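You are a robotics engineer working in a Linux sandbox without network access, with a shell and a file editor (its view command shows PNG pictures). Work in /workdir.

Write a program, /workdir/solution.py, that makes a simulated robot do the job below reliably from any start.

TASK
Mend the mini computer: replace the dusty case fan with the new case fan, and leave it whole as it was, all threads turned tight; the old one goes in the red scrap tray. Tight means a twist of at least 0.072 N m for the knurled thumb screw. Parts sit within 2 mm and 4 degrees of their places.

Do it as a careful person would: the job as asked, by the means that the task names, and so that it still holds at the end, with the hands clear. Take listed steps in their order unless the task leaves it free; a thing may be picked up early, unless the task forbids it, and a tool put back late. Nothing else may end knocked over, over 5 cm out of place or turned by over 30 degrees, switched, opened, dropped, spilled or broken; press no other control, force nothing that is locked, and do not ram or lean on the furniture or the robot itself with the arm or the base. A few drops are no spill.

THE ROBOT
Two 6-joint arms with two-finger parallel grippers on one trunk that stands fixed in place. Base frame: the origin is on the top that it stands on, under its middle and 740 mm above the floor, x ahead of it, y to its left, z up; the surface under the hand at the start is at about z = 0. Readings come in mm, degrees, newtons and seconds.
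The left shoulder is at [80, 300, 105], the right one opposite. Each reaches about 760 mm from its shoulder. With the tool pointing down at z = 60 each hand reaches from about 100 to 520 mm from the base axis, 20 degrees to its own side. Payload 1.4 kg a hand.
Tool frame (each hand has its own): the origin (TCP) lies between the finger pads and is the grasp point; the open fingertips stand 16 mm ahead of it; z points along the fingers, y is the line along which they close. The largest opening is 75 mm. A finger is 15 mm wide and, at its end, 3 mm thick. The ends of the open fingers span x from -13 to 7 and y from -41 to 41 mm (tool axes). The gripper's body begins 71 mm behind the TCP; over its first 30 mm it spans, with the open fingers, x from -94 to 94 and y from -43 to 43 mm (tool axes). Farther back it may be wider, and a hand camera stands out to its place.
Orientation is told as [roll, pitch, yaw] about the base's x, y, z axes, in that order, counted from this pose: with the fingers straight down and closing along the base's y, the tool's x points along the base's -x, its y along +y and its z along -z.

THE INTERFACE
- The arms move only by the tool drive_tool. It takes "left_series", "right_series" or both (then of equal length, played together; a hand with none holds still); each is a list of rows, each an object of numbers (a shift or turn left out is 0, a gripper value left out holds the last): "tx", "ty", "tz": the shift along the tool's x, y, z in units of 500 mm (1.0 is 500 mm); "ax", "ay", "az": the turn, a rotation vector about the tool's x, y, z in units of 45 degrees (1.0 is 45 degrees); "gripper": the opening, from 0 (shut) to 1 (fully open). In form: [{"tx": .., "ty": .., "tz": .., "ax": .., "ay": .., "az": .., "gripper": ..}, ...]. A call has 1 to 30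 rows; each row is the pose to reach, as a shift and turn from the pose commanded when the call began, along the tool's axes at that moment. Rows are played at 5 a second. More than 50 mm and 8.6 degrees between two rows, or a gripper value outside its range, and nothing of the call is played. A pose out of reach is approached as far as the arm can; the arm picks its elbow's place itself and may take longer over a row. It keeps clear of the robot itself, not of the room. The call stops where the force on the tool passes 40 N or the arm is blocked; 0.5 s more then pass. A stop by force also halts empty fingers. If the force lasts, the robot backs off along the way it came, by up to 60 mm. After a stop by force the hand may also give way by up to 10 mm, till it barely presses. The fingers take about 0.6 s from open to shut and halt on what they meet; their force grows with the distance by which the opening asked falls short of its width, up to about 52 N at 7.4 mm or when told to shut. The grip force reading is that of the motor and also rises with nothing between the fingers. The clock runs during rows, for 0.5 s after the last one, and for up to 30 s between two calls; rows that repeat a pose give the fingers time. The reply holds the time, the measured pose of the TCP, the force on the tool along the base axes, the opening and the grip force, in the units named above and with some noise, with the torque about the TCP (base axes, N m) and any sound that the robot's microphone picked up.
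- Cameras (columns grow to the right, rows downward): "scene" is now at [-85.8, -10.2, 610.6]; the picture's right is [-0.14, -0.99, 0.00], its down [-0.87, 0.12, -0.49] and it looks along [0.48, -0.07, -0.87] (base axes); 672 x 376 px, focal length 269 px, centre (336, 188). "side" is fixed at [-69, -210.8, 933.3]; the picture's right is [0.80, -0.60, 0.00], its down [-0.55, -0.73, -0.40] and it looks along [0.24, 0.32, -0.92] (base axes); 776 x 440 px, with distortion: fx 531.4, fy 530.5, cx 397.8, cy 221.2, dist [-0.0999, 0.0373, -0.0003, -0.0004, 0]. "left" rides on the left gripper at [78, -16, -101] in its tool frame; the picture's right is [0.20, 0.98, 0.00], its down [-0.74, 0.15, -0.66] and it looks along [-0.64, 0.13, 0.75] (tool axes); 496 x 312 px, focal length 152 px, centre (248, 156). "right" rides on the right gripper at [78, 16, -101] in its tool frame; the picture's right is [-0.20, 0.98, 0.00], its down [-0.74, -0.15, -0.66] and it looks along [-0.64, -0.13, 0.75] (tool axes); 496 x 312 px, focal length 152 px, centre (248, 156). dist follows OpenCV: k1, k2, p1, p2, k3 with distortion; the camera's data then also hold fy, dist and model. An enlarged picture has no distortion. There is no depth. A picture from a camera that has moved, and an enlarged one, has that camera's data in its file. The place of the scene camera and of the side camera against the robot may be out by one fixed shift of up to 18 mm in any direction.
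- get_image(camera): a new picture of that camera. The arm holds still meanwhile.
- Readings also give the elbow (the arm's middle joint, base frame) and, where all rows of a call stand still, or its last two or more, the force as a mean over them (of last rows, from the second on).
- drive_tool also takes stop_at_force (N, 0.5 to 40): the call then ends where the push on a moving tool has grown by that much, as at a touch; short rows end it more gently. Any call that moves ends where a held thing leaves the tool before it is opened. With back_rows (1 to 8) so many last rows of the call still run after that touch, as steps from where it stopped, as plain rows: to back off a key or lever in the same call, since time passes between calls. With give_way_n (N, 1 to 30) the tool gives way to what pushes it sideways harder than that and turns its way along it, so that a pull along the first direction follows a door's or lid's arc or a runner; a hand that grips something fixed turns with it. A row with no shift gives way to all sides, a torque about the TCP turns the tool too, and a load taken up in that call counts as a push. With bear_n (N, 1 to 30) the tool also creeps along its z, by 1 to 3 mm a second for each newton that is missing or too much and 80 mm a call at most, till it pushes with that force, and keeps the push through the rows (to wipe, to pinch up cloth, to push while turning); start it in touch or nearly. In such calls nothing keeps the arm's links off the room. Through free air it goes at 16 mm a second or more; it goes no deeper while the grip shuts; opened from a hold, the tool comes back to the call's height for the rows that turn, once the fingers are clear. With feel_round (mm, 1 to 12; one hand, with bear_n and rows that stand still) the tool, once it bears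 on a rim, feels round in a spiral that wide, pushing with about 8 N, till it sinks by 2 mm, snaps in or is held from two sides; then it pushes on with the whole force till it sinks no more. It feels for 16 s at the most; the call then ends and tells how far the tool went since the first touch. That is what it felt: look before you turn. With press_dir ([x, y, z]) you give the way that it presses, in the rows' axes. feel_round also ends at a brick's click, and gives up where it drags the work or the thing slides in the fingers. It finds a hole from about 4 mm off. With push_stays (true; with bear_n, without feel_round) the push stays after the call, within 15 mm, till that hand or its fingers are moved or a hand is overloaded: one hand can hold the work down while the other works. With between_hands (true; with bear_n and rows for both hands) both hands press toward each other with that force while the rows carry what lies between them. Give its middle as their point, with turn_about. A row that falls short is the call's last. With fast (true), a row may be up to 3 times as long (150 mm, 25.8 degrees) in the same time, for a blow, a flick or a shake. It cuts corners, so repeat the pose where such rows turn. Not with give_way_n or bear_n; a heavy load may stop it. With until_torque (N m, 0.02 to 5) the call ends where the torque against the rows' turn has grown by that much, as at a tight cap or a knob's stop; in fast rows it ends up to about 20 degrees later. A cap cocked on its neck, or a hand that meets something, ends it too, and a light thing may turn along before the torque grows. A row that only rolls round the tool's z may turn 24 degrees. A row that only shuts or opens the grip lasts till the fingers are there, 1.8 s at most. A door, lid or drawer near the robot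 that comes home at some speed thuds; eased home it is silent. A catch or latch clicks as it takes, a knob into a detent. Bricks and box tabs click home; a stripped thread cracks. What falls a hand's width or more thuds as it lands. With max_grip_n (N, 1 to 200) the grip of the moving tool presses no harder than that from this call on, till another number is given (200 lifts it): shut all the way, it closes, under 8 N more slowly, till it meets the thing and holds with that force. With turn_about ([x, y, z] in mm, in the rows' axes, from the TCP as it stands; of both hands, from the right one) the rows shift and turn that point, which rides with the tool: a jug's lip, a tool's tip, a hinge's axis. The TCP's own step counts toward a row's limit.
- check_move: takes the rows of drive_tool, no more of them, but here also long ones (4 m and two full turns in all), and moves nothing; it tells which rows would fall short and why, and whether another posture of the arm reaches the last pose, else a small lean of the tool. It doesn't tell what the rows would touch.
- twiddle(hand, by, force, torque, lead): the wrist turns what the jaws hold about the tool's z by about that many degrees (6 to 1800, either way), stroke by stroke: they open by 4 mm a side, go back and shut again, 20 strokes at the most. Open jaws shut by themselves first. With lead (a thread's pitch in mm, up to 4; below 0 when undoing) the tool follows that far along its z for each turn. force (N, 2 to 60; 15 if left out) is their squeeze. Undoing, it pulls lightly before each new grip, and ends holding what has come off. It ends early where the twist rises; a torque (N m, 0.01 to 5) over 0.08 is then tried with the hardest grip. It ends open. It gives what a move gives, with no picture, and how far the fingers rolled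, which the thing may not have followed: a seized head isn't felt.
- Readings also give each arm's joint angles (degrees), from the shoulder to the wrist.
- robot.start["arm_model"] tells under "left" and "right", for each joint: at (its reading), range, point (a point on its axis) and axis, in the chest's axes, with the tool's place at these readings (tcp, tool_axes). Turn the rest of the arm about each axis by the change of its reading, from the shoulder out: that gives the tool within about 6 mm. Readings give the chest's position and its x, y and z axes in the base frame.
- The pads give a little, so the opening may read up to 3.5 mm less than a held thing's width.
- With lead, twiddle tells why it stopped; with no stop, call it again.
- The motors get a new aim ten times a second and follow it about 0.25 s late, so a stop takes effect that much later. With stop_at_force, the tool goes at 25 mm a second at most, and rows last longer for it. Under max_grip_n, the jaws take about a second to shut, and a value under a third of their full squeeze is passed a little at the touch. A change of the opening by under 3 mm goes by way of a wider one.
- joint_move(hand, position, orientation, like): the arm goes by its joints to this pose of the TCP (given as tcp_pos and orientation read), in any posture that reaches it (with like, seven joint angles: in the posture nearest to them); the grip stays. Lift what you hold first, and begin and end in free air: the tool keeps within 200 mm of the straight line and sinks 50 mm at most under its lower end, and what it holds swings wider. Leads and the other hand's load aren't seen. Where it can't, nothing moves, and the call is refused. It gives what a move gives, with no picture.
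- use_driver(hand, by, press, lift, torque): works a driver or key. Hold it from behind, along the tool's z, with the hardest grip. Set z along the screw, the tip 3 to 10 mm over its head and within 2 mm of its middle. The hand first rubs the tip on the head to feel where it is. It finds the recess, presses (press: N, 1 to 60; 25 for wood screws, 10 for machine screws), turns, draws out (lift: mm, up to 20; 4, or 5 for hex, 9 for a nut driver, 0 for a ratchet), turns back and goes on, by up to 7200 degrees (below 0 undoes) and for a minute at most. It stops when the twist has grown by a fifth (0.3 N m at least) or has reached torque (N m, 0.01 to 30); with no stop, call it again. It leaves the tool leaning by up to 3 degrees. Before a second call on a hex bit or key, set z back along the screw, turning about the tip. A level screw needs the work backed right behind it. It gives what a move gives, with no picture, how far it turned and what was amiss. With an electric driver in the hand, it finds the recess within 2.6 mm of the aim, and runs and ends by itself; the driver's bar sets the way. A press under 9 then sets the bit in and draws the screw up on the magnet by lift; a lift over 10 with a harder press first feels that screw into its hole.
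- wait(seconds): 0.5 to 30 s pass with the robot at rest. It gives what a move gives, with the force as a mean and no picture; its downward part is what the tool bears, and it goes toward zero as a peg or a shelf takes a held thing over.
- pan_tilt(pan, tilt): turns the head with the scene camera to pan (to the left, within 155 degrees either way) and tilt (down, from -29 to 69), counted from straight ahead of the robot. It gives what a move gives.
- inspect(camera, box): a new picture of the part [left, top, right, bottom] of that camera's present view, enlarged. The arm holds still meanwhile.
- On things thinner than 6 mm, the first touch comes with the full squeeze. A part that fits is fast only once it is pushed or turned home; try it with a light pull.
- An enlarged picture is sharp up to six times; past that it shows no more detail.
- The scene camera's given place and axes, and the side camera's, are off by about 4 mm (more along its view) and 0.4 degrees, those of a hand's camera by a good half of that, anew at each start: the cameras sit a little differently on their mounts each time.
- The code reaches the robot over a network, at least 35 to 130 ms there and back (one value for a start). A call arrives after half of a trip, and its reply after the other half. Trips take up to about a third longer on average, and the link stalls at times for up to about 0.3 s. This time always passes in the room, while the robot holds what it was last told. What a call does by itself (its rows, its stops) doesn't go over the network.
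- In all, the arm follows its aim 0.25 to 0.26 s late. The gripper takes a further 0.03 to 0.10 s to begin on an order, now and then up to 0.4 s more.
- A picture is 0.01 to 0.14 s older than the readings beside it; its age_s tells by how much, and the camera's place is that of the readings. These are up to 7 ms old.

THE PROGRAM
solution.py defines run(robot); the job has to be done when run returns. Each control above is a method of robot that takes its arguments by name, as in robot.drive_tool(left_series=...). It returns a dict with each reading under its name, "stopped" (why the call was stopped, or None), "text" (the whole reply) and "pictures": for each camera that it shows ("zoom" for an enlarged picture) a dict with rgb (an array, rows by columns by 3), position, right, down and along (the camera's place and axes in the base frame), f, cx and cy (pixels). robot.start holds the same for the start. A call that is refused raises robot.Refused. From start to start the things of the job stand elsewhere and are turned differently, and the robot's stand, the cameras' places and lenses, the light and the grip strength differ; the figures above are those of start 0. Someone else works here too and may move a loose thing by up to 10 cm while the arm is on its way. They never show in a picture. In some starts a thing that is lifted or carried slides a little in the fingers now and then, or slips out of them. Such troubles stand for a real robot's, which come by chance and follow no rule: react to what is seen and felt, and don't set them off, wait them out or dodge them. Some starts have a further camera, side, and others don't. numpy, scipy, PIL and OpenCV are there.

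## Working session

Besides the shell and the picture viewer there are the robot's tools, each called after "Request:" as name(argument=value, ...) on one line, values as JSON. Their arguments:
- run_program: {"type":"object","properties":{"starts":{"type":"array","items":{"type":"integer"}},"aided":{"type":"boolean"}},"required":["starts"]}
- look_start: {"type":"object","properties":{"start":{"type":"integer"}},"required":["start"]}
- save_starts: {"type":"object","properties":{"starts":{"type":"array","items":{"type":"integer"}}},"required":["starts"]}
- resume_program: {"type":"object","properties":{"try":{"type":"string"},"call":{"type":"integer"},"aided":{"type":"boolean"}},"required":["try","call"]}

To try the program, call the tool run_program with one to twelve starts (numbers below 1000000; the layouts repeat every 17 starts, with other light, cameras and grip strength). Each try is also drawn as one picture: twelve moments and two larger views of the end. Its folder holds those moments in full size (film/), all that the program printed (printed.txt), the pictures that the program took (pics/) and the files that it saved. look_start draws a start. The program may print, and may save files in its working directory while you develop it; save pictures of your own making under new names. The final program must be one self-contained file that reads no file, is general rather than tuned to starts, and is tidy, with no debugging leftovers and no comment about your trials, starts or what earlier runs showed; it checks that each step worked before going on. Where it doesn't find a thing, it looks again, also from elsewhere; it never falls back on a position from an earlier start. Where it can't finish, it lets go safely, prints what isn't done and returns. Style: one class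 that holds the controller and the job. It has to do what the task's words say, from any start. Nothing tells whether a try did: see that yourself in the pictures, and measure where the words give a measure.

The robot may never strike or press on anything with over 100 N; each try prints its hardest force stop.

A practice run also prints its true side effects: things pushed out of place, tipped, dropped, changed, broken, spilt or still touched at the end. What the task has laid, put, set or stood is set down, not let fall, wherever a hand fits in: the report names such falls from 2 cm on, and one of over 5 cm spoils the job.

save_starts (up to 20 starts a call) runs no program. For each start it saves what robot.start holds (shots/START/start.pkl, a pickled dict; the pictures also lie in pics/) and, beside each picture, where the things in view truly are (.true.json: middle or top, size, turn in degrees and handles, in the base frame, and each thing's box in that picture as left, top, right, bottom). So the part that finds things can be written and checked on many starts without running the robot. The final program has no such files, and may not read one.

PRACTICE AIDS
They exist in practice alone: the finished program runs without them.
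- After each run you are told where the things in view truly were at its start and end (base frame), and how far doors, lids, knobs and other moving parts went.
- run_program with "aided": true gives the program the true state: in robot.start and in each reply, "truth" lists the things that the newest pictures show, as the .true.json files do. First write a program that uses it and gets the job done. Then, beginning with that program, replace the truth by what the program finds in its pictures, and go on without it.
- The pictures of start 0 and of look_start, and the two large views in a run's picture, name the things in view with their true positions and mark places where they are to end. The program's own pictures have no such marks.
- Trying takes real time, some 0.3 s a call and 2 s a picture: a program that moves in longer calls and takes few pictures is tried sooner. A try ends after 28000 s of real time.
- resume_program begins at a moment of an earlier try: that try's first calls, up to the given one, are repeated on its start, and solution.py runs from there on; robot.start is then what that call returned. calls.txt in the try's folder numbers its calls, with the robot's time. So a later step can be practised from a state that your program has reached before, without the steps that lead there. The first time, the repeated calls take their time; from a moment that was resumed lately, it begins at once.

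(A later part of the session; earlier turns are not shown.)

View /workdir/pics/m.png

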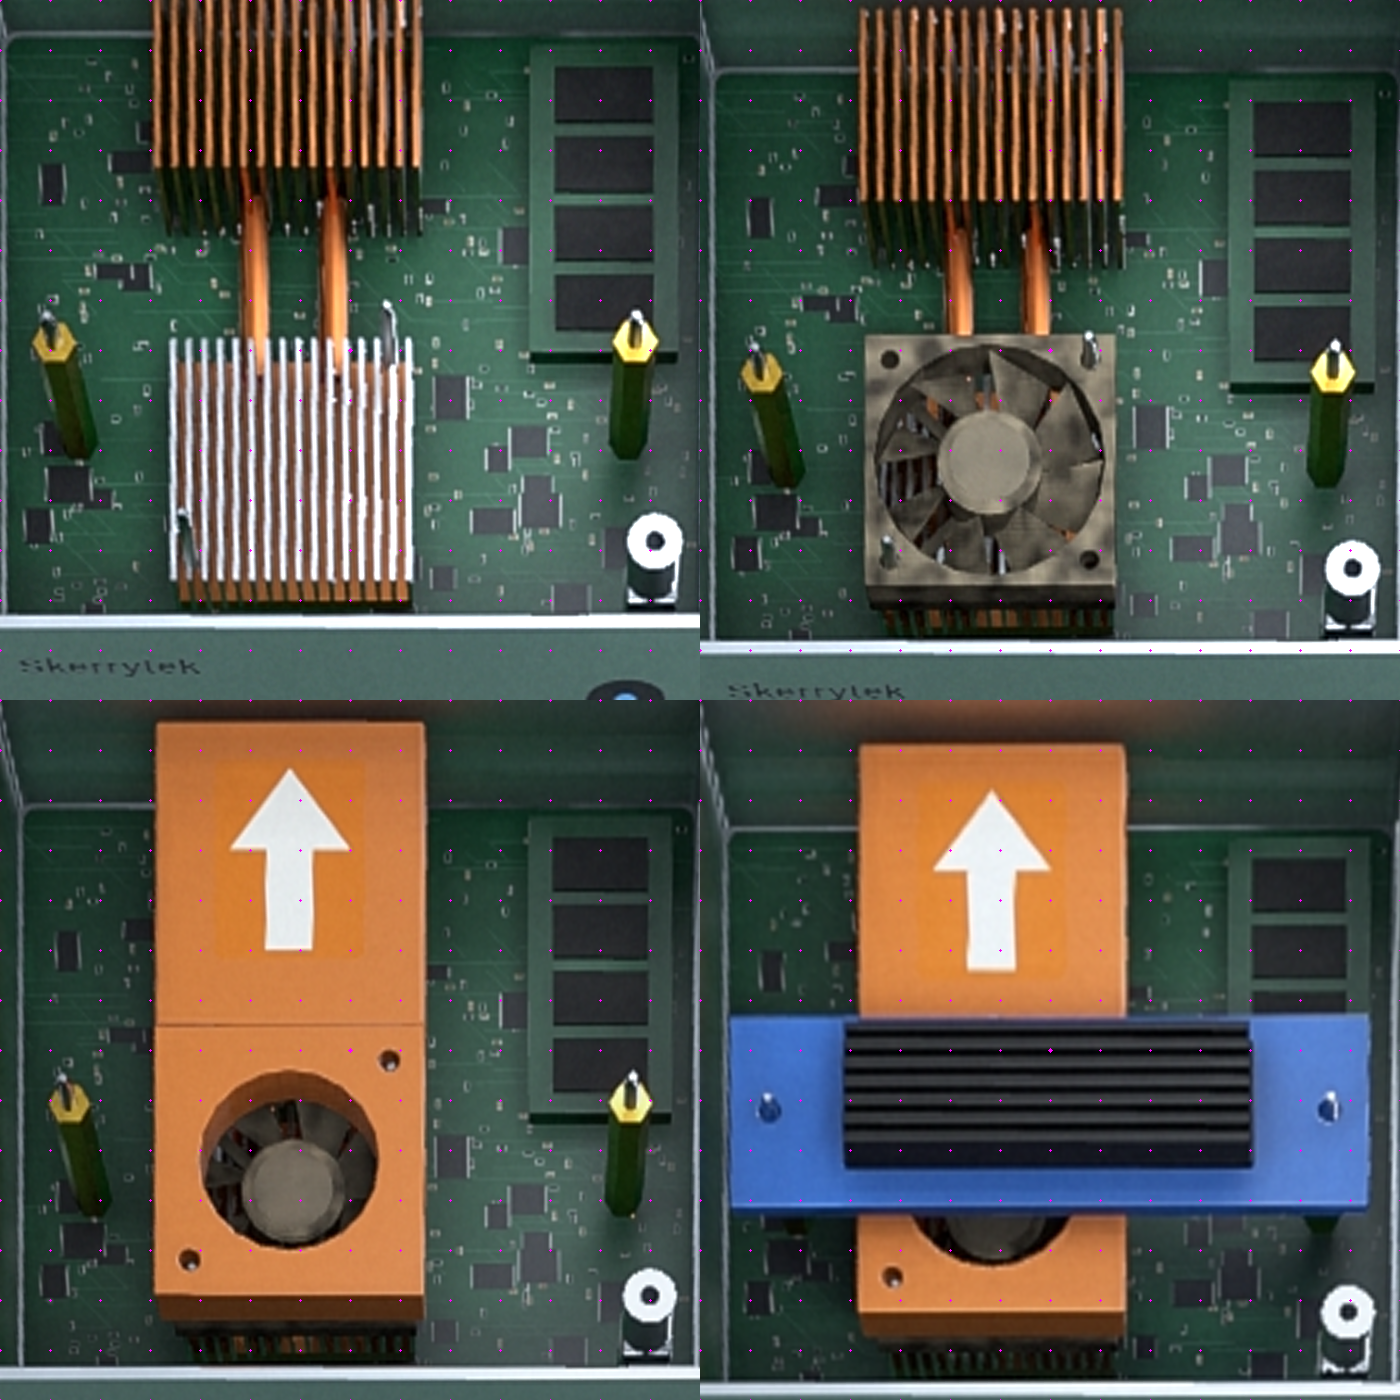

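```bash
cd /workdir && ls -la . src dev runs && cat src/a_geom.py src/c_vis.py
```

```text
.:
total 212
drwxr-xr-x  8 agent agent  4096 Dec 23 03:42 .
drwxr-xr-x 22 root  root   4096 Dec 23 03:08 ..
-rw-r--r--  1 agent agent  1820 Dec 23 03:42 cp.pkl
drwxr-xr-x  2 agent agent  4096 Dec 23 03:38 dev
-rw-r--r--  1 agent agent 17214 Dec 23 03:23 dq.pkl
-rw-r--r--  1 agent agent 88757 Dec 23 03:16 err.pkl
-rw-r--r--  1 agent agent  1556 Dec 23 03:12 kin.py
-rwxr-xr-x  1 agent agent   206 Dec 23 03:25 lg
-rw-r--r--  1 agent agent  1773 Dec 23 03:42 lib.py
-rw-r--r--  1 agent agent   578 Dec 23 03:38 mont.py
drwxr-xr-x  2 agent agent  4096 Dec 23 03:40 pics
drwxr-xr-x 14 agent agent  4096 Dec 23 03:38 runs
drwxr-xr-x 19 agent agent  4096 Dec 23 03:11 shots
-rw-r--r--  1 agent agent 17171 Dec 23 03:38 solution.py
drwxr-xr-x  2 agent agent  4096 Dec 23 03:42 src
drwxr-xr-x  3 agent agent  4096 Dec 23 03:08 start0
-rw-r--r--  1 agent agent   957 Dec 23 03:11 summ.py
-rw-r--r--  1 agent agent   889 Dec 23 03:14 t1.py
-rw-r--r--  1 agent agent  1695 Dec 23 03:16 t2.py
-rw-r--r--  1 agent agent  1404 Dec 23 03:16 t3.py
-rw-r--r--  1 agent agent   846 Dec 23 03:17 t4.py
-rw-r--r--  1 agent agent  2501 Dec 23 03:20 t5.py
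-rw-r--r--  1 agent agent  1701 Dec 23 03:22 t6.py
-rw-r--r--  1 agent agent  3243 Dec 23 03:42 t7.py

dev:
total 64
drwxr-xr-x 2 agent agent 4096 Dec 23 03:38 .
drwxr-xr-x 8 agent agent 4096 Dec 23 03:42 ..
-rw-r--r-- 1 agent agent 2689 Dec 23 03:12 base.py
-rw-r--r-- 1 agent agent  796 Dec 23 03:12 e1.py
-rw-r--r-- 1 agent agent 1015 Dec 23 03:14 e2.py
-rw-r--r-- 1 agent agent  653 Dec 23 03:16 e3.py
-rw-r--r-- 1 agent agent  764 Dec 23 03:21 e4.py
-rw-r--r-- 1 agent agent  909 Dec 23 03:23 e5.py
-rw-r--r-- 1 agent agent  930 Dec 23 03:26 e6.py
-rw-r--r-- 1 agent agent 1111 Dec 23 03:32 e7.py
-rw-r--r-- 1 agent agent 2000 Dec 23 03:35 e8.py
-rw-r--r-- 1 agent agent 2078 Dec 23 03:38 e9.py
-rw-r--r-- 1 agent agent 2432 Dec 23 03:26 s3.py
-rw-r--r-- 1 agent agent 3788 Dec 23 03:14 vis.py
-rw-r--r-- 1 agent agent 6184 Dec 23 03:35 x.py

runs:
total 56
drwxr-xr-x 14 agent agent 4096 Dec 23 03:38 .
drwxr-xr-x  8 agent agent 4096 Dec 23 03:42 ..
drwxr-xr-x  4 agent agent 4096 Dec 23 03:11 002_start16
drwxr-xr-x  4 agent agent 4096 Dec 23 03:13 003_start16
drwxr-xr-x  4 agent agent 4096 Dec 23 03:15 004_start10
drwxr-xr-x  4 agent agent 4096 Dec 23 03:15 004_start16
drwxr-xr-x  4 agent agent 4096 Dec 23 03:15 004_start3
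drwxr-xr-x  4 agent agent 4096 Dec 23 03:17 005_start3
drwxr-xr-x  4 agent agent 4096 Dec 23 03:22 006_start3
drwxr-xr-x  4 agent agent 4096 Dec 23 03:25 007_start3
drwxr-xr-x  4 agent agent 4096 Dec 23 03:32 008_start3
drwxr-xr-x  4 agent agent 4096 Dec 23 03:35 009_start3
drwxr-xr-x  4 agent agent 4096 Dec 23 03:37 010_start3
drwxr-xr-x  4 agent agent 4096 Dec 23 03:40 011_start3

src:
total 24
drwxr-xr-x 2 agent agent 4096 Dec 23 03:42 .
drwxr-xr-x 8 agent agent 4096 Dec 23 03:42 ..
-rw-r--r-- 1 agent agent 4331 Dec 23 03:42 a_geom.py
-rw-r--r-- 1 agent agent 5648 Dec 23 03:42 c_vis.py
"""Replace the case fan of the mini computer.

The thumb screw is undone and rides in its hole while the lid is set aside. The drive bridge and the
air duct follow, the dusty fan goes to the scrap tray, and everything is built up again over the new fan.
The arm's readings are only a first guess: every grasp and every fit is steered by matching edge models
of the things to the hand camera's pictures. Lengths are in mm, angles in degrees, poses are 4 x 4 matrices.
"""
from types import SimpleNamespace

import cv2
import numpy as np
from numpy.linalg import inv, norm


# ---------------------------------------------------------------- poses

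def rotation(vector):
    return cv2.Rodrigues(np.radians(np.asarray(vector, float)))[0]


def frame(position=(0, 0, 0), yaw=0.0, axes=None):
    pose = np.eye(4)
    pose[:3, :3] = rotation((0, 0, yaw)) if axes is None else axes
    pose[:3, 3] = position
    return pose


def squared(axes):
    """The rotation matrix nearest to rounded axes."""
    u, _, vt = np.linalg.svd(np.asarray(axes, float))
    return u @ vt


def apply(pose, points):
    return np.asarray(points, float) @ pose[:3, :3].T + pose[:3, 3]


def moved(pose, step, pivot=None):
    """The pose shifted by step[:3] and turned by the rotation vector step[3:] about the pivot (base axes)."""
    pivot = pose[:3, 3] if pivot is None else pivot
    turn = rotation(step[3:])
    return frame(pivot + step[:3] - turn @ pivot, axes=turn) @ pose


def gap(pose, goal):
    """The step that moved() needs to bring the pose to the goal."""
    turn = cv2.Rodrigues(goal[:3, :3] @ pose[:3, :3].T)[0].ravel()
    return np.r_[goal[:3, 3] - pose[:3, 3], np.degrees(turn)]


def raised(pose, height):
    return frame((0, 0, height)) @ pose


def at_height(pose, z):
    return raised(pose, z - pose[2, 3])


def yaw_of(pose):
    """Heading of a thing, or of a hand, from its y axis."""
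    return np.degrees(np.arctan2(-pose[0, 1], pose[1, 1]))


def tilt_of(pose):
    return np.degrees(np.arccos(min(1.0, abs(pose[2, 2]))))


def levelled(pose, z):
    return frame((pose[0, 3], pose[1, 3], z), yaw_of(pose))


def wrapped(angle, period=360.0):
    return (angle + period / 2) % period - period / 2


DOWN = frame(axes=np.diag([-1.0, 1.0, -1.0]))


def hand_pose(position, yaw):
    return frame(position, yaw) @ DOWN


# ---------------------------------------------------------------- edge models
# An edge point is a row of 12 numbers: its place, the direction along the edge (seen from above, the
# face lies to the left), the colour weights that are higher on the face than beside it, and a direction
# from which the camera has to look for the edge to show (zeros: from anywhere).

def edge(start, end, tint, facing=(0, 0, 0), step=2.0):
    start, end = np.array(start, float), np.array(end, float)
    length = norm(end - start)
    count = max(2, int(length / step))
    places = start + np.outer((np.arange(count) + 0.5) / count, end - start)
    return np.c_[places, np.tile(np.r_[(end - start) / length, np.divide(tint, norm(tint)), facing], (count, 1))]


def outline(x0, x1, y0, y1, z, tint, side=0, trim=1.5, step=2.0):
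    """A level rectangle; side 1 keeps the edges on the camera's side only, side -1 the others."""
    corners = np.array([(x0, y0, z), (x1, y0, z), (x1, y1, z), (x0, y1, z)], float)
    edges = []
    for start, end in zip(corners, np.roll(corners, -1, axis=0)):
        along = (end - start) / norm(end - start)
        outward = np.array([along[1], -along[0], 0])
        edges.append(edge(start + trim * along, end - trim * along, tint, side * outward, step))
    return np.vstack(edges)


def slab(x0, x1, y0, y1, z0, z1, tint, step=2.0):
    """The silhouette of a flat box."""
    return np.vstack([outline(x0, x1, y0, y1, z1, tint, -1, step=step),
                      outline(x0, x1, y0, y1, z0, tint, 1, step=step)])


def circle(x, y, z, radius, tint, count):
    angles = (np.arange(count) + 0.5) * 2 * np.pi / count
    cos, sin = np.cos(angles), np.sin(angles)
    return np.c_[x + radius * cos, y + radius * sin, np.full(count, z), -sin, cos,
                 np.tile(np.r_[0, np.divide(tint, norm(tint)), 0, 0, 0], (count, 1))]


def corners_of(x0, x1, y0, y1, z0, z1):
    return np.array([(x, y, z) for x in (x0, x1) for y in (y0, y1) for z in (z0, z1)], float)


# ---------------------------------------------------------------- pictures

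def make_view(picture, pose=None):
    """A picture with its camera; `hidden` marks the pixels where something stands in the way."""
    if pose is None:
        pose = frame(picture["position"], axes=squared(np.c_[picture["right"], picture["down"], picture["along"]]))
    rgb = np.asarray(picture["rgb"])
    smooth = cv2.GaussianBlur(16 * np.sqrt(rgb.astype(np.float32) + 8), (0, 0), 0.9)
    return SimpleNamespace(rgb=rgb, smooth=smooth, pose=pose, f=picture["f"], fields={},
                           centre=np.array([picture["cx"], picture["cy"]]) - 0.5,
                           hidden=np.zeros(rgb.shape[:2], np.uint8))


def project(view, points):
    local = (np.asarray(points, float) - view.pose[:3, 3]) @ view.pose[:3, :3]
    return view.centre + view.f * local[..., :2] / np.maximum(local[..., 2:], 1.0)


def on_level(view, pixels, z):
    """Where the rays through these pixels meet the level z."""
    flat = (np.asarray(pixels, float) - view.centre) / view.f
    rays = np.concatenate([flat, np.ones(flat.shape[:-1] + (1,))], axis=-1) @ view.pose[:3, :3].T
    return view.pose[:3, 3] + rays * (z - view.pose[2, 3]) / np.minimum(rays[..., 2:], -1e-3)


def behind(view, hulls, margin=2):
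    """The same view with these convex bodies (lists of corners) marked as standing in the way."""
    hidden = view.hidden.copy()
    for hull in hulls:
        polygon = cv2.convexHull(np.clip(project(view, hull), -9000, 9000).round().astype(np.int32))
        cv2.fillConvexPoly(hidden, polygon, 1)
        cv2.polylines(hidden, [polygon], True, 1, 2 * margin)
    return SimpleNamespace(**{**vars(view), "hidden": hidden})


def in_sight(view, pixels):
    rows, columns = view.hidden.shape
    u, v = np.rint(pixels[..., 0]).astype(int), np.rint(pixels[..., 1]).astype(int)
    inside = (u > 2) & (u < columns - 3) & (v > 2) & (v < rows - 3)
    return inside & (view.hidden[np.clip(v, 0, rows - 1), np.clip(u, 0, columns - 1)] == 0)


def facing(view, pose, edges):
    eye = apply(inv(pose), view.pose[:3, 3])
    return edges[((eye - edges[:, :3]) * edges[:, 9:]).sum(axis=1) >= 0]


def in_picture(view, pose, edges):
    """Pixels of the edge points, and the unit steps across the edges toward their faces."""
    pixels = project(view, apply(pose, edges[:, :3]))
    along = project(view, apply(pose, edges[:, :3] + 0.1 * edges[:, 3:6])) - pixels
    along /= norm(along, axis=1, keepdims=True) + 1e-9
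    return pixels, np.c_[along[:, 1], -along[:, 0]]


def match_edges(view, pose, edges, reach):
    """For each edge point in sight, the best step of the right colour within `reach` pixels across it."""
    edges = facing(view, pose, edges)
    pixels, across = in_picture(view, pose, edges)
    seen = in_sight(view, pixels)
    edges, pixels, across = edges[seen], pixels[seen], across[seen]
    if not len(edges):
        return edges[:, :3], pixels, across, np.zeros(0)
    offsets = np.arange(-reach - 2, reach + 3.0)
    profile = 0
    for aside in (-1.5, 0, 1.5):
        at = (pixels + aside * across[:, ::-1] * (1, -1))[:, None] + across[:, None] * offsets[:, None]
        colours = cv2.remap(view.smooth, at.astype(np.float32), None, cv2.INTER_LINEAR,
                            borderMode=cv2.BORDER_REPLICATE)
        profile = profile + np.einsum("ijk,ik->ij", colours, edges[:, 6:9]) / 3
    slope = (profile[:, 2:] - profile[:, :-2]) / 2
    before, here, after = slope[:, :-2], slope[:, 1:-1], slope[:, 2:]
    offsets = offsets[2:-2]
    merit = np.sqrt(np.clip(here, 0, 20)) * (here > before) * (here >= after) * np.exp(-0.7 * (offsets / reach) ** 2)
    best = np.arange(len(edges)), merit.argmax(axis=1)
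    bend = np.minimum(before[best] - 2 * here[best] + after[best], -1e-6)
    found = offsets[best[1]] + np.clip(0.5 * (before[best] - after[best]) / bend, -0.5, 0.5)
    strength = np.clip((here[best] - 0.7) / 2.5, 0, 1) * (merit[best] > 0)
    return edges[:, :3], pixels + across * found[:, None], across, strength


def refine(views, guess, edges, spread, reaches=(6, 4, 3, 2, 2), start=None):
    """Fit a model's pose to the pictures. `spread` tells how far the guess may be off, per axis."""
    pose = guess if start is None else start
    stiffness = 1 / np.square(np.asarray(spread, float))
    for reach in reaches:
        matches = [match_edges(view, pose, edges, reach) for view in views]
        strength = np.concatenate([match[3] for match in matches])
        for _ in range(3):
            misses, slopes = [], []
            for view, (points, pixels, across, _) in zip(views, matches):
                points = apply(pose, points)
                local = (points - view.pose[:3, 3]) @ view.pose[:3, :3]
                depth = np.maximum(local[:, 2:], 1.0)
                pull = view.f / depth * np.c_[across, -(across * local[:, :2] / depth).sum(axis=1)] @ view.pose[:3, :3].T
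                misses.append(((project(view, points) - pixels) * across).sum(axis=1))
                slopes.append(np.c_[pull, np.radians(np.cross(points - pose[:3, 3], pull))])
            misses, slopes = np.concatenate(misses), np.vstack(slopes)
            weights = 0.5 * strength / (1 + (misses / (0.45 * reach)) ** 2) ** 2
            normal = slopes.T @ (slopes * weights[:, None]) + np.diag(stiffness)
            pose = moved(pose, -np.linalg.solve(normal, slopes.T @ (weights * misses) + stiffness * gap(guess, pose)))
    hits = float((strength * np.exp(-0.5 * misses ** 2)).sum())
    return SimpleNamespace(pose=pose, hits=hits, share=hits / max(len(misses), 25), doubt=np.sqrt(np.diag(inv(normal))))
```

```bash
cd /workdir && cat dev/base.py dev/x.py lib.py t7.py
```

```text
import numpy as np, cv2, pickle, time
from scipy.spatial.transform import Rotation as Rot
np.set_printoptions(precision=2,suppress=True,linewidth=200)
DOWN=np.diag([-1.,1,-1])
def ori2R(o): return Rot.from_euler('xyz',o,degrees=True).as_matrix()@DOWN
def R2ori(R): return Rot.from_matrix(R@DOWN).as_euler('xyz',degrees=True)
class Dev:
    def __init__(s,robot):
        s.r=robot; s.st=dict(robot.start); s.rec=[('start',{},robot.start)]; s.f=open('log.txt','w')
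    def log(s,*a): print(*a,file=s.f,flush=True)
    def call(s,name,tag=None,**k):
        r=getattr(s.r,name)(**k); s.rec.append((name,dict(k,tag=tag),r)); s.st.update(r)
        return r
    def save(s): pickle.dump(s.rec,open('rec.pkl','wb'))
    def pose(s,h): return np.array(s.st[h+'_tcp_pos'],float),ori2R(s.st[h+'_orientation'])
    def show(s,h,tag=''):
        t=s.st; s.log(len(s.rec)-1,tag,'t',t['clock'],t[h+'_tcp_pos'],t[h+'_orientation'],'F',t[h+'_force'],'T',t[h+'_wrist_torque'],'o',t[h+'_opening'],t[h+'_grip_force'],'q',t[h+'_joint angles'],t['stopped'] or '')
    def rel(s,h,d=(0,0,0),w=(0,0,0),grip=None,v=25,hold=0,av=6,**k):
        p,R=s.pose(h); d=R.T@np.array(d,float); w=R.T@np.array(w,float)
        n=int(max(1,np.ceil(np.linalg.norm(d)/v),np.ceil(np.linalg.norm(w)/av))); n=min(n,30-hold)
        rows=[]
        for i in list(range(1,n+1))+[n]*hold:
            a=d*i/n/500; b=w*i/n/45
            row=dict(tx=a[0],ty=a[1],tz=a[2],ax=b[0],ay=b[1],az=b[2])
            if grip is not None: row['gripper']=grip/75
            rows.append({x:float(y) for x,y in row.items()})
        return s.call('drive_tool',**{h+'_series':rows},**k)
    def go(s,h,p,o,n=1,**k):
        for i in range(n):
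            p0,R0=s.pose(h)
            r=s.rel(h,np.array(p)-p0,Rot.from_matrix(ori2R(o)@R0.T).as_rotvec(degrees=True),**k); s.show(h,'go')
        return r
    def pic(s,cam,name):
        r=s.call('get_image',tag=name,camera=cam); p=r['pictures'][cam]; cv2.imwrite(name+'.png',p['rgb'][...,::-1]); return p
    def zoom(s,cam,box,name):
        r=s.call('inspect',tag=name,camera=cam,box=[float(b) for b in box]); p=r['pictures']['zoom']; cv2.imwrite(name+'.png',p['rgb'][...,::-1]); return p
    def zoomat(s,cam,c,P,k,name):
        d=np.array(P)-c['position']; z=d@c['along']; u=c['cx']+c['f']*(d@c['right'])/z; v=c['cy']+c['f']*(d@c['down'])/z
        H,W=c['rgb'].shape[:2]; w=W/k/2; h=H/k/2
        u=np.clip(u,w,W-w); v=np.clip(v,h,H-h)
        return s.zoom(cam,[u-w,v-h,u+w,v+h],name)
    def truth(s,*keys):
        for t in s.st.get('truth',[]):
            if any(k in t['name'] for k in keys): s.log('   truth',t)
def run(robot):
    d=Dev(robot)
    try: main(d)
    finally: d.save()
def seg(a,b,n):
    a=np.array(a,float);b=np.array(b,float); t=(np.arange(n)+1)/(n+1); return np.hstack([a+(b-a)*t[:,None],np.tile((b-a)/np.linalg.norm(b-a),(n,1))])
def fingers(o,camy):
    A,B,C,D=(-29,0,-14),(-17.6,0,2.4),(-5.1,0,16),(5.5,0,16); E,F,G=(5.55,3.3,13.5),(5.5,7.72,-10.57),(5.65,16.42,-32); out=[]
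    for sg in (1,-1):
        e=[seg(E,F,16),seg(F,G,12),seg((5.55,1.2,16),(5.55,2.2,16),4)]
        if sg*camy<o/2-6: e+=[seg(A,B,12),seg(B,C,10),seg(C,D,8)]
        e=np.vstack(e); e[:,1]=sg*(e[:,1]+o/2); e[:,4]*=sg; out.append(e)
    return np.vstack(out)
def vis(v,Tt,o,T,E):
    m=np.zeros(v.rgb.shape[:2],np.uint8)
    for sg in (1,-1):
        for sec in (((17,(-7,7),(-1,4.5)),(-11,(-28,7),(-1,9))),((-11,(-28,7),(-1,9)),(-70,(-60,7),(-1,33)))):
            pts=np.array([(x,sg*(o/2+y),z) for z,xs,ys in sec for x in xs for y in ys])
            cv2.fillConvexPoly(m,cv2.convexHull(v.px(apply(Tt,pts)).astype(np.int32)),1)
    u=np.clip(v.px(apply(T,E[:,:3])).astype(int),0,[495,311]); return E[m[u[:,1],u[:,0]]==0]
LID=rect(-75,75,-75,75,60)
DOTS=np.vstack([ring((i-3.5)*5.25,(j-3.5)*5.25,73,1.8,6) for i in range(8) for j in range(8)])
class X:
    def __init__(s,d):
        s.d=d; s.C={}; s.D={'left':np.eye(4),'right':np.eye(4)}; s.n=0
    def read(s,h): p,R=s.d.pose(h); return frame(p,R=R)
    def true(s,h): return s.D[h]@s.read(h)
    def calib(s,h):
        v=View(s.d.zoom(h,[186,115,310,193],h+'_cal')); v.T=inv(s.read(h))@v.T
        T1,k,sd=fit([v],np.eye(4),fingers(s.d.st[h+'_opening'],v.T[1,3]),[4,4,4,.01,.01,.01],rngs=(20,16,12,8,6,4,3,2,2))
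        s.C[h]=inv(T1)@v.T; s.d.log('calib',h,T1[:3,3],k,'C=',s.C[h].round(4).tolist())
    def view(s,h,box=(124,50,372,206),name=None):
        s.n+=1; v=View(s.d.zoom(h,box,name or f'{h}_v{s.n}')); v.T=s.true(h)@s.C[h]; return v
    def look(s,h,T,E1,E2,first=False,box=(124,50,372,206)):
        v=s.view(h,box); Tt=s.true(h); o=s.d.st[h+'_opening']; best=None; rs=np.random.RandomState(0)
        for i in range(12 if first else 3):
            T0=twist(rs.randn(6)*[4,4,2,1,1,2]*(i>0)*(1 if first else .4),Tt[:3,3])@T
            T1,k,sd=fit([v],T0,vis(v,Tt,o,T0,E1),[8,8,8,3,3,3],rngs=(24,16,12,8,6,4,3) if first else (10,8,6,4,3))
            e=vis(v,Tt,o,T1,E2); T1,k,sd=fit([v],T1,e,[8,8,8,3,3,3],rngs=(3,2,2))
            if best is None or k>best[0]: best=(k,T1,len(e))
        s.D[h]=T@inv(best[1])@s.D[h]; Tt=s.true(h)
        s.d.log('look',s.n,best[0],best[2],'true',Tt[:3,3],R2ori(Tt[:3,:3]),'err',untwist(s.D[h],s.read(h)[:3,3]))
    def go(s,h,p,o,**k):
        T=inv(s.D[h])@frame(p,R=ori2R(o)); return s.d.go(h,T[:3,3],R2ori(T[:3,:3]),**k)
def extra(r): return [l for l in r['text'].split('\n') if not l.startswith(('left_','right_','chest','head','clock'))]
JI=[0,1,3,4,5,6]
def chain(m,q):
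    T=frame((0,0,105)); ax=[]
    for i,a in zip(JI,q):
        w=np.array(m['axis'][i],float); w/=np.linalg.norm(w); p=np.array(m['point'][i],float)
        ax.append((apply(T,p),T[:3,:3]@w)); T=T@twist(np.r_[0,0,0,w*(a-m['at'][i])],p)
    T=T@frame(m['tcp'],R=Rot.from_matrix(np.array(m['tool_axes']).T).as_matrix())
    return T,np.array([np.r_[np.radians(np.cross(w,T[:3,3]-p)),w] for p,w in ax]).T
def solve(m,G,q):
    for i in range(20):
        T,J=chain(m,q); e=untwist(G@inv(T),T[:3,3])
        if abs(e).max()<.02: break
        dq=np.linalg.solve(J.T@J+1e-3*np.eye(6),J.T@e); q=q+dq/max(1,abs(dq).max()/20)
    return q
class Y(X):
    def __init__(s,d,model=None):
        X.__init__(s,d); s.m=model or d.st['arm_model']; s.dq={'left':np.array([.9,.7,-.75,.4,1.7,-1.]),'right':np.array([.6,-.5,1,-.9,1,2.])}
    def q(s,h): return np.array(s.d.st[h+'_joint angles'])[JI]
    def err(s,h,q): return chain(s.m[h],q+s.dq[h])[0]@inv(chain(s.m[h],q)[0])
    def true(s,h): s.D[h]=s.err(h,s.q(h)); return s.D[h]@s.read(h)
    def look(s,h,T,E1,E2,first=False,box=(124,50,372,206)):
        v=s.view(h,box); Tt=s.true(h); o=s.d.st[h+'_opening']; best=None; rs=np.random.RandomState(0)
        for i in range(25 if first else 4):
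            T0=twist(rs.randn(6)*[4,4,2,1,1,2]*(i>0)*(1 if first else .3),Tt[:3,3])@T
            T1,k,sd=fit([v],T0,vis(v,Tt,o,T0,E1),[2,2,1,.4,.4,1],rngs=(16,12,8,6,4,3) if first else (8,6,4,3))
            e=vis(v,Tt,o,T1,E2); T1,k,sd=fit([v],T1,e,[2,2,2,.5,.5,1],rngs=(3,2,2))
            if best is None or k>best[0]: best=(k,T1,len(e))
        Tt=T@inv(best[1])@Tt; q=s.q(h); s.dq[h]=solve(s.m[h],Tt@inv(s.read(h))@chain(s.m[h],q)[0],q)-q
        s.d.log('look',s.n,best[0],best[2],'true',Tt[:3,3],R2ori(Tt[:3,:3]),'dq',s.dq[h])
    def path(s,h,Gs,grip=None,v=25,av=8,hold=0,show=True,**k):
        A=s.true(h); R0=s.read(h); q=s.q(h); rows=[]
        for G in Gs:
            e=untwist(G@inv(A),A[:3,3]); n=int(max(1,np.ceil(np.linalg.norm(e[:3])/v),np.ceil(np.linalg.norm(e[3:])/av)))
            for i in range(1,n+1):
                T=twist(e*i/n,A[:3,3])@A; q=solve(s.m[h],T,q+s.dq[h])-s.dq[h]
                x=untwist(inv(R0)@inv(s.err(h,q))@T,np.zeros(3))/[500,500,500,45,45,45]
                row=dict(zip(('tx','ty','tz','ax','ay','az'),x.tolist()))
                if grip is not None: row['gripper']=grip/75
                rows.append(row)
            A=G
        r=s.d.call('drive_tool',**{h+'_series':rows+rows[-1:]*hold},**k)
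        if show: s.d.show(h,'go'); 
        if extra(r): s.d.log('    ',extra(r))
        return r
    def go(s,h,p,o,**k): return s.path(h,[frame(p,R=ori2R(o))],**k)
    def grip(s,h,g,**k):
        r=s.d.call('drive_tool',**{h+'_series':[{'gripper':g/75}]*2},**k); s.d.show(h,'grip')
        if extra(r): s.d.log('    ',extra(r))
def extra(r): return [l for l in r['text'].split('\n') if not l.startswith(('left','right','chest','head','clock'))]
def tr(d,k): return [t for t in d.st['truth'] if k in t['name']][0]
def trs(d):
    d.log('   T',[(t['name'],t['centre'],t['yaw'],t['tilt'],t['foot_top_z']) for t in d.st['truth'] if 'centre' in t and not any(k in t['name'] for k in ('netbook','cross','rail','battery','leaflet','pack','nickel','guard','foot','tray'))])
RIM=np.vstack([rect(-75,75,-75,75,58,m=7),rect(-72.6,72.6,-72.6,72.6,58,m=5)])
RIM0=rect(-75,75,-75,75,58,m=7)
WIDE=(83,10,413,218)
import pickle,glob,json,sys,os
for f in ('a_geom','b_models','c_vis'):
    if os.path.exists(f'/workdir/src/{f}.py'): exec(open(f'/workdir/src/{f}.py').read())
np.set_printoptions(precision=2,suppress=True,linewidth=200)
def read_pose(st,h):
    r,p,y=st[h+'_orientation']; return frame(st[h+'_tcp_pos'],axes=rotation((0,0,y))@rotation((0,p,0))@rotation((r,0,0)))@DOWN
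def loadrec(run):
    rec=pickle.load(open(f'/workdir/runs/{run}/rec.pkl','rb')); st={}; P={}
    for n,k,r in rec:
        st.update(r)
        if k.get('tag'): P[k['tag']]=(list(r['pictures'].values())[0],dict(st))
    return P
def draw(v,items,k=1,gain=1):
    im=cv2.resize(np.clip(v.rgb[...,::-1]*float(gain),0,255).astype(np.uint8),None,fx=k,fy=k,interpolation=cv2.INTER_CUBIC)
    for T,E,col in items:
        px=project(v,apply(T,facing(v,T,E)[:,:3]))
        for u in (px[in_sight(v,px)]+.5)*k-.5: cv2.circle(im,(int(round(u[0]*8)),int(round(u[1]*8))),5,col,-1,cv2.LINE_AA,3)
    return im
def ortho(v,T,z,box,k,grid=10,gain=1):
    x=np.arange(box[1],box[0],-1/k); y=np.arange(box[3],box[2],-1/k)
    X,Y=np.meshgrid(x,y,indexing='ij'); uv=project(v,apply(T,np.dstack([X,Y,X*0+z]))).astype(np.float32)
    im=np.clip(cv2.remap(v.rgb,uv,None,cv2.INTER_CUBIC)[...,::-1]*float(gain),0,255).astype(np.uint8).copy()
    if grid:
      for a in range(-200,200,grid):
        for b in range(-200,200,grid): cv2.circle(im,(int((box[3]-b)*k),int((box[1]-a)*k)),2 if a==b==0 else 1,(255,0,255),-1)
    return im
def grid(ims,cols,out='/workdir/pics/m.png'):
    h=max(i.shape[0] for i in ims); w=max(i.shape[1] for i in ims); g=np.zeros(((len(ims)+cols-1)//cols*h,cols*w,3),np.uint8)
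    for k,i in enumerate(ims): g[k//cols*h:k//cols*h+i.shape[0],k%cols*w:k%cols*w+i.shape[1]]=i
    cv2.imwrite(out,g)
from lib import *
from scipy.optimize import least_squares
import kin
C=np.array([[-0.2027,-0.7385,-0.6431,78.6],[0.9792,-0.152,-0.134,17.9602],[0.0012,-0.6569,0.754,-102.8],[0.0,0.0,0.0,1.0]])
M=pickle.load(open('shots/3/start.pkl','rb'))['arm_model']['right']; dq=np.array([0.26,-0.94,0,1.55,-1.76,-1.46,0.61])
P={}
for r in ('008','009','010','011'): P.update({r[1:]+k:v for k,v in loadrec(r+'_start3').items()})
def fh(o): return [np.array([(x,sg*(o/2+y),z) for z,xs,ys in sec for x in xs for y in ys]) for sg in (1,-1) for sec in (((15,(-6,6),(0,3.5)),(0,(-18,6),(0,5.5)),(-12,(-27,6),(0,8))),((-12,(-27,6),(0,8)),(-70,(-65,6),(0,32))))]
def hv(n):
    p,st=P[n]; q=np.array(st['right_joint angles']); Tt=kin.fk(M,q+dq)@inv(kin.fk(M,q))@read_pose(st,'right')
    v=make_view(p,Tt@C); return behind(v,[apply(Tt,h) for h in fh(st['right_opening'])]),Tt
BR=(1,1,1);DK=(-1,-1,-1);ME=(1,0,1)
def case(p):
    return np.vstack([outline(-p[0],p[0],-p[0],p[0],58,ME,trim=8),outline(-p[1],p[1],-p[1],p[1],58,(-1,0,-1),trim=6),circle(-p[2],-p[2],p[3],p[4],BR,24),circle(-p[2],-p[2],p[3],p[5],DK,12),
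      circle(p[6],p[7],p[8],p[9],(1,1,-1),12),circle(p[6],-p[7],p[8],p[9],(1,1,-1),12)])
def bundle(model,p,views,poses,fixed=(),reaches=(6,4,3,2,2,2),pw=.3):
    p=np.array(p,float); n=len(p); p0=p.copy(); w=np.full(n,pw); w[list(fixed)]=300
    for reach in reaches:
        poses=[refine([v],T,model(p),[5,5,5,2,2,2],(reach,reach)).pose for v,T in zip(views,poses)]
        E=model(p); Ms=[]
        for v,T in zip(views,poses):
            pts,px,ac,s=match_edges(v,T,E,reach); idx=[np.argmin(abs(E[:,:3]-q).sum(1)) for q in pts]
            r=((project(v,apply(T,pts))-px)*ac).sum(1); Ms.append((idx,px,ac,np.sqrt(s)/(1+(r/(.45*reach))**2)))
        dE=np.array([(model(p+1e-6*e)[:,:3]-E[:,:3])/1e-6 if len(model(p+1e-6*e))==len(E) else (E[:,:3]-model(p-1e-6*e)[:,:3])/1e-6 for e in np.eye(n)])
        def res(x):
            Q=E[:,:3]+np.tensordot(x[:n]-p,dE,1)
            return np.concatenate([((project(v,apply(moved(T,x[n+6*i:n+6*i+6]),Q[m[0]]))-m[1])*m[2]).sum(1)*m[3] for i,(v,T,m) in enumerate(zip(views,poses,Ms))]+[(x[:n]-p0)*w,x[n:]*.1])
        r=least_squares(res,np.r_[p,np.zeros(6*len(views))],max_nfev=4); p=r.x[:n]; poses=[moved(T,r.x[n+6*i:n+6*i+6]) for i,T in enumerate(poses)]
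    print(p,'rms',r.fun.std().round(2),[round(refine([v],T,model(p),[5,5,5,2,2,2],(2,)).share,2) for v,T in zip(views,poses)])
    return p,poses
T=frame((265,30,0))
if __name__=='__main__':
    names=['11C_w0','11C_w1','11C_w2','11C_w3','11B_w0','11B_w1','11fan_hw','11C_z2','11C_z3','11C_z1']
    V=[hv(n)[0] for n in names]; p0=[75,72.5,59,56,5.5,2,-12,56,42,4]
    poses=[refine([v],T,case(p0),[5,5,5,2,2,2],(12,8,6,4)).pose for v in V]
    p,poses=bundle(case,p0,V,poses,fixed=[0]); pickle.dump((names,poses),open('cp.pkl','wb'))
    ims=[]
    for n,z,g in (('11C_s',20,1.3),('11B_s',30,1.3),('10A_s',40,1),('09in_s',46,1)):
        v=make_view(P[n][0]); best=max((refine([v],frame((265+a,30+b,0)),case(p),[20,20,20,.4,.4,1],(16,12,8,6,4,3,2,2)) for a in (-16,-8,0,8,16) for b in (-16,-8,0,8,16)),key=lambda r:r.hits); print(n,gap(T,best.pose),best.share)
        ims.append(ortho(v,best.pose,z,(-70,70,-70,70),5,gain=g))
    grid(ims,2)
```

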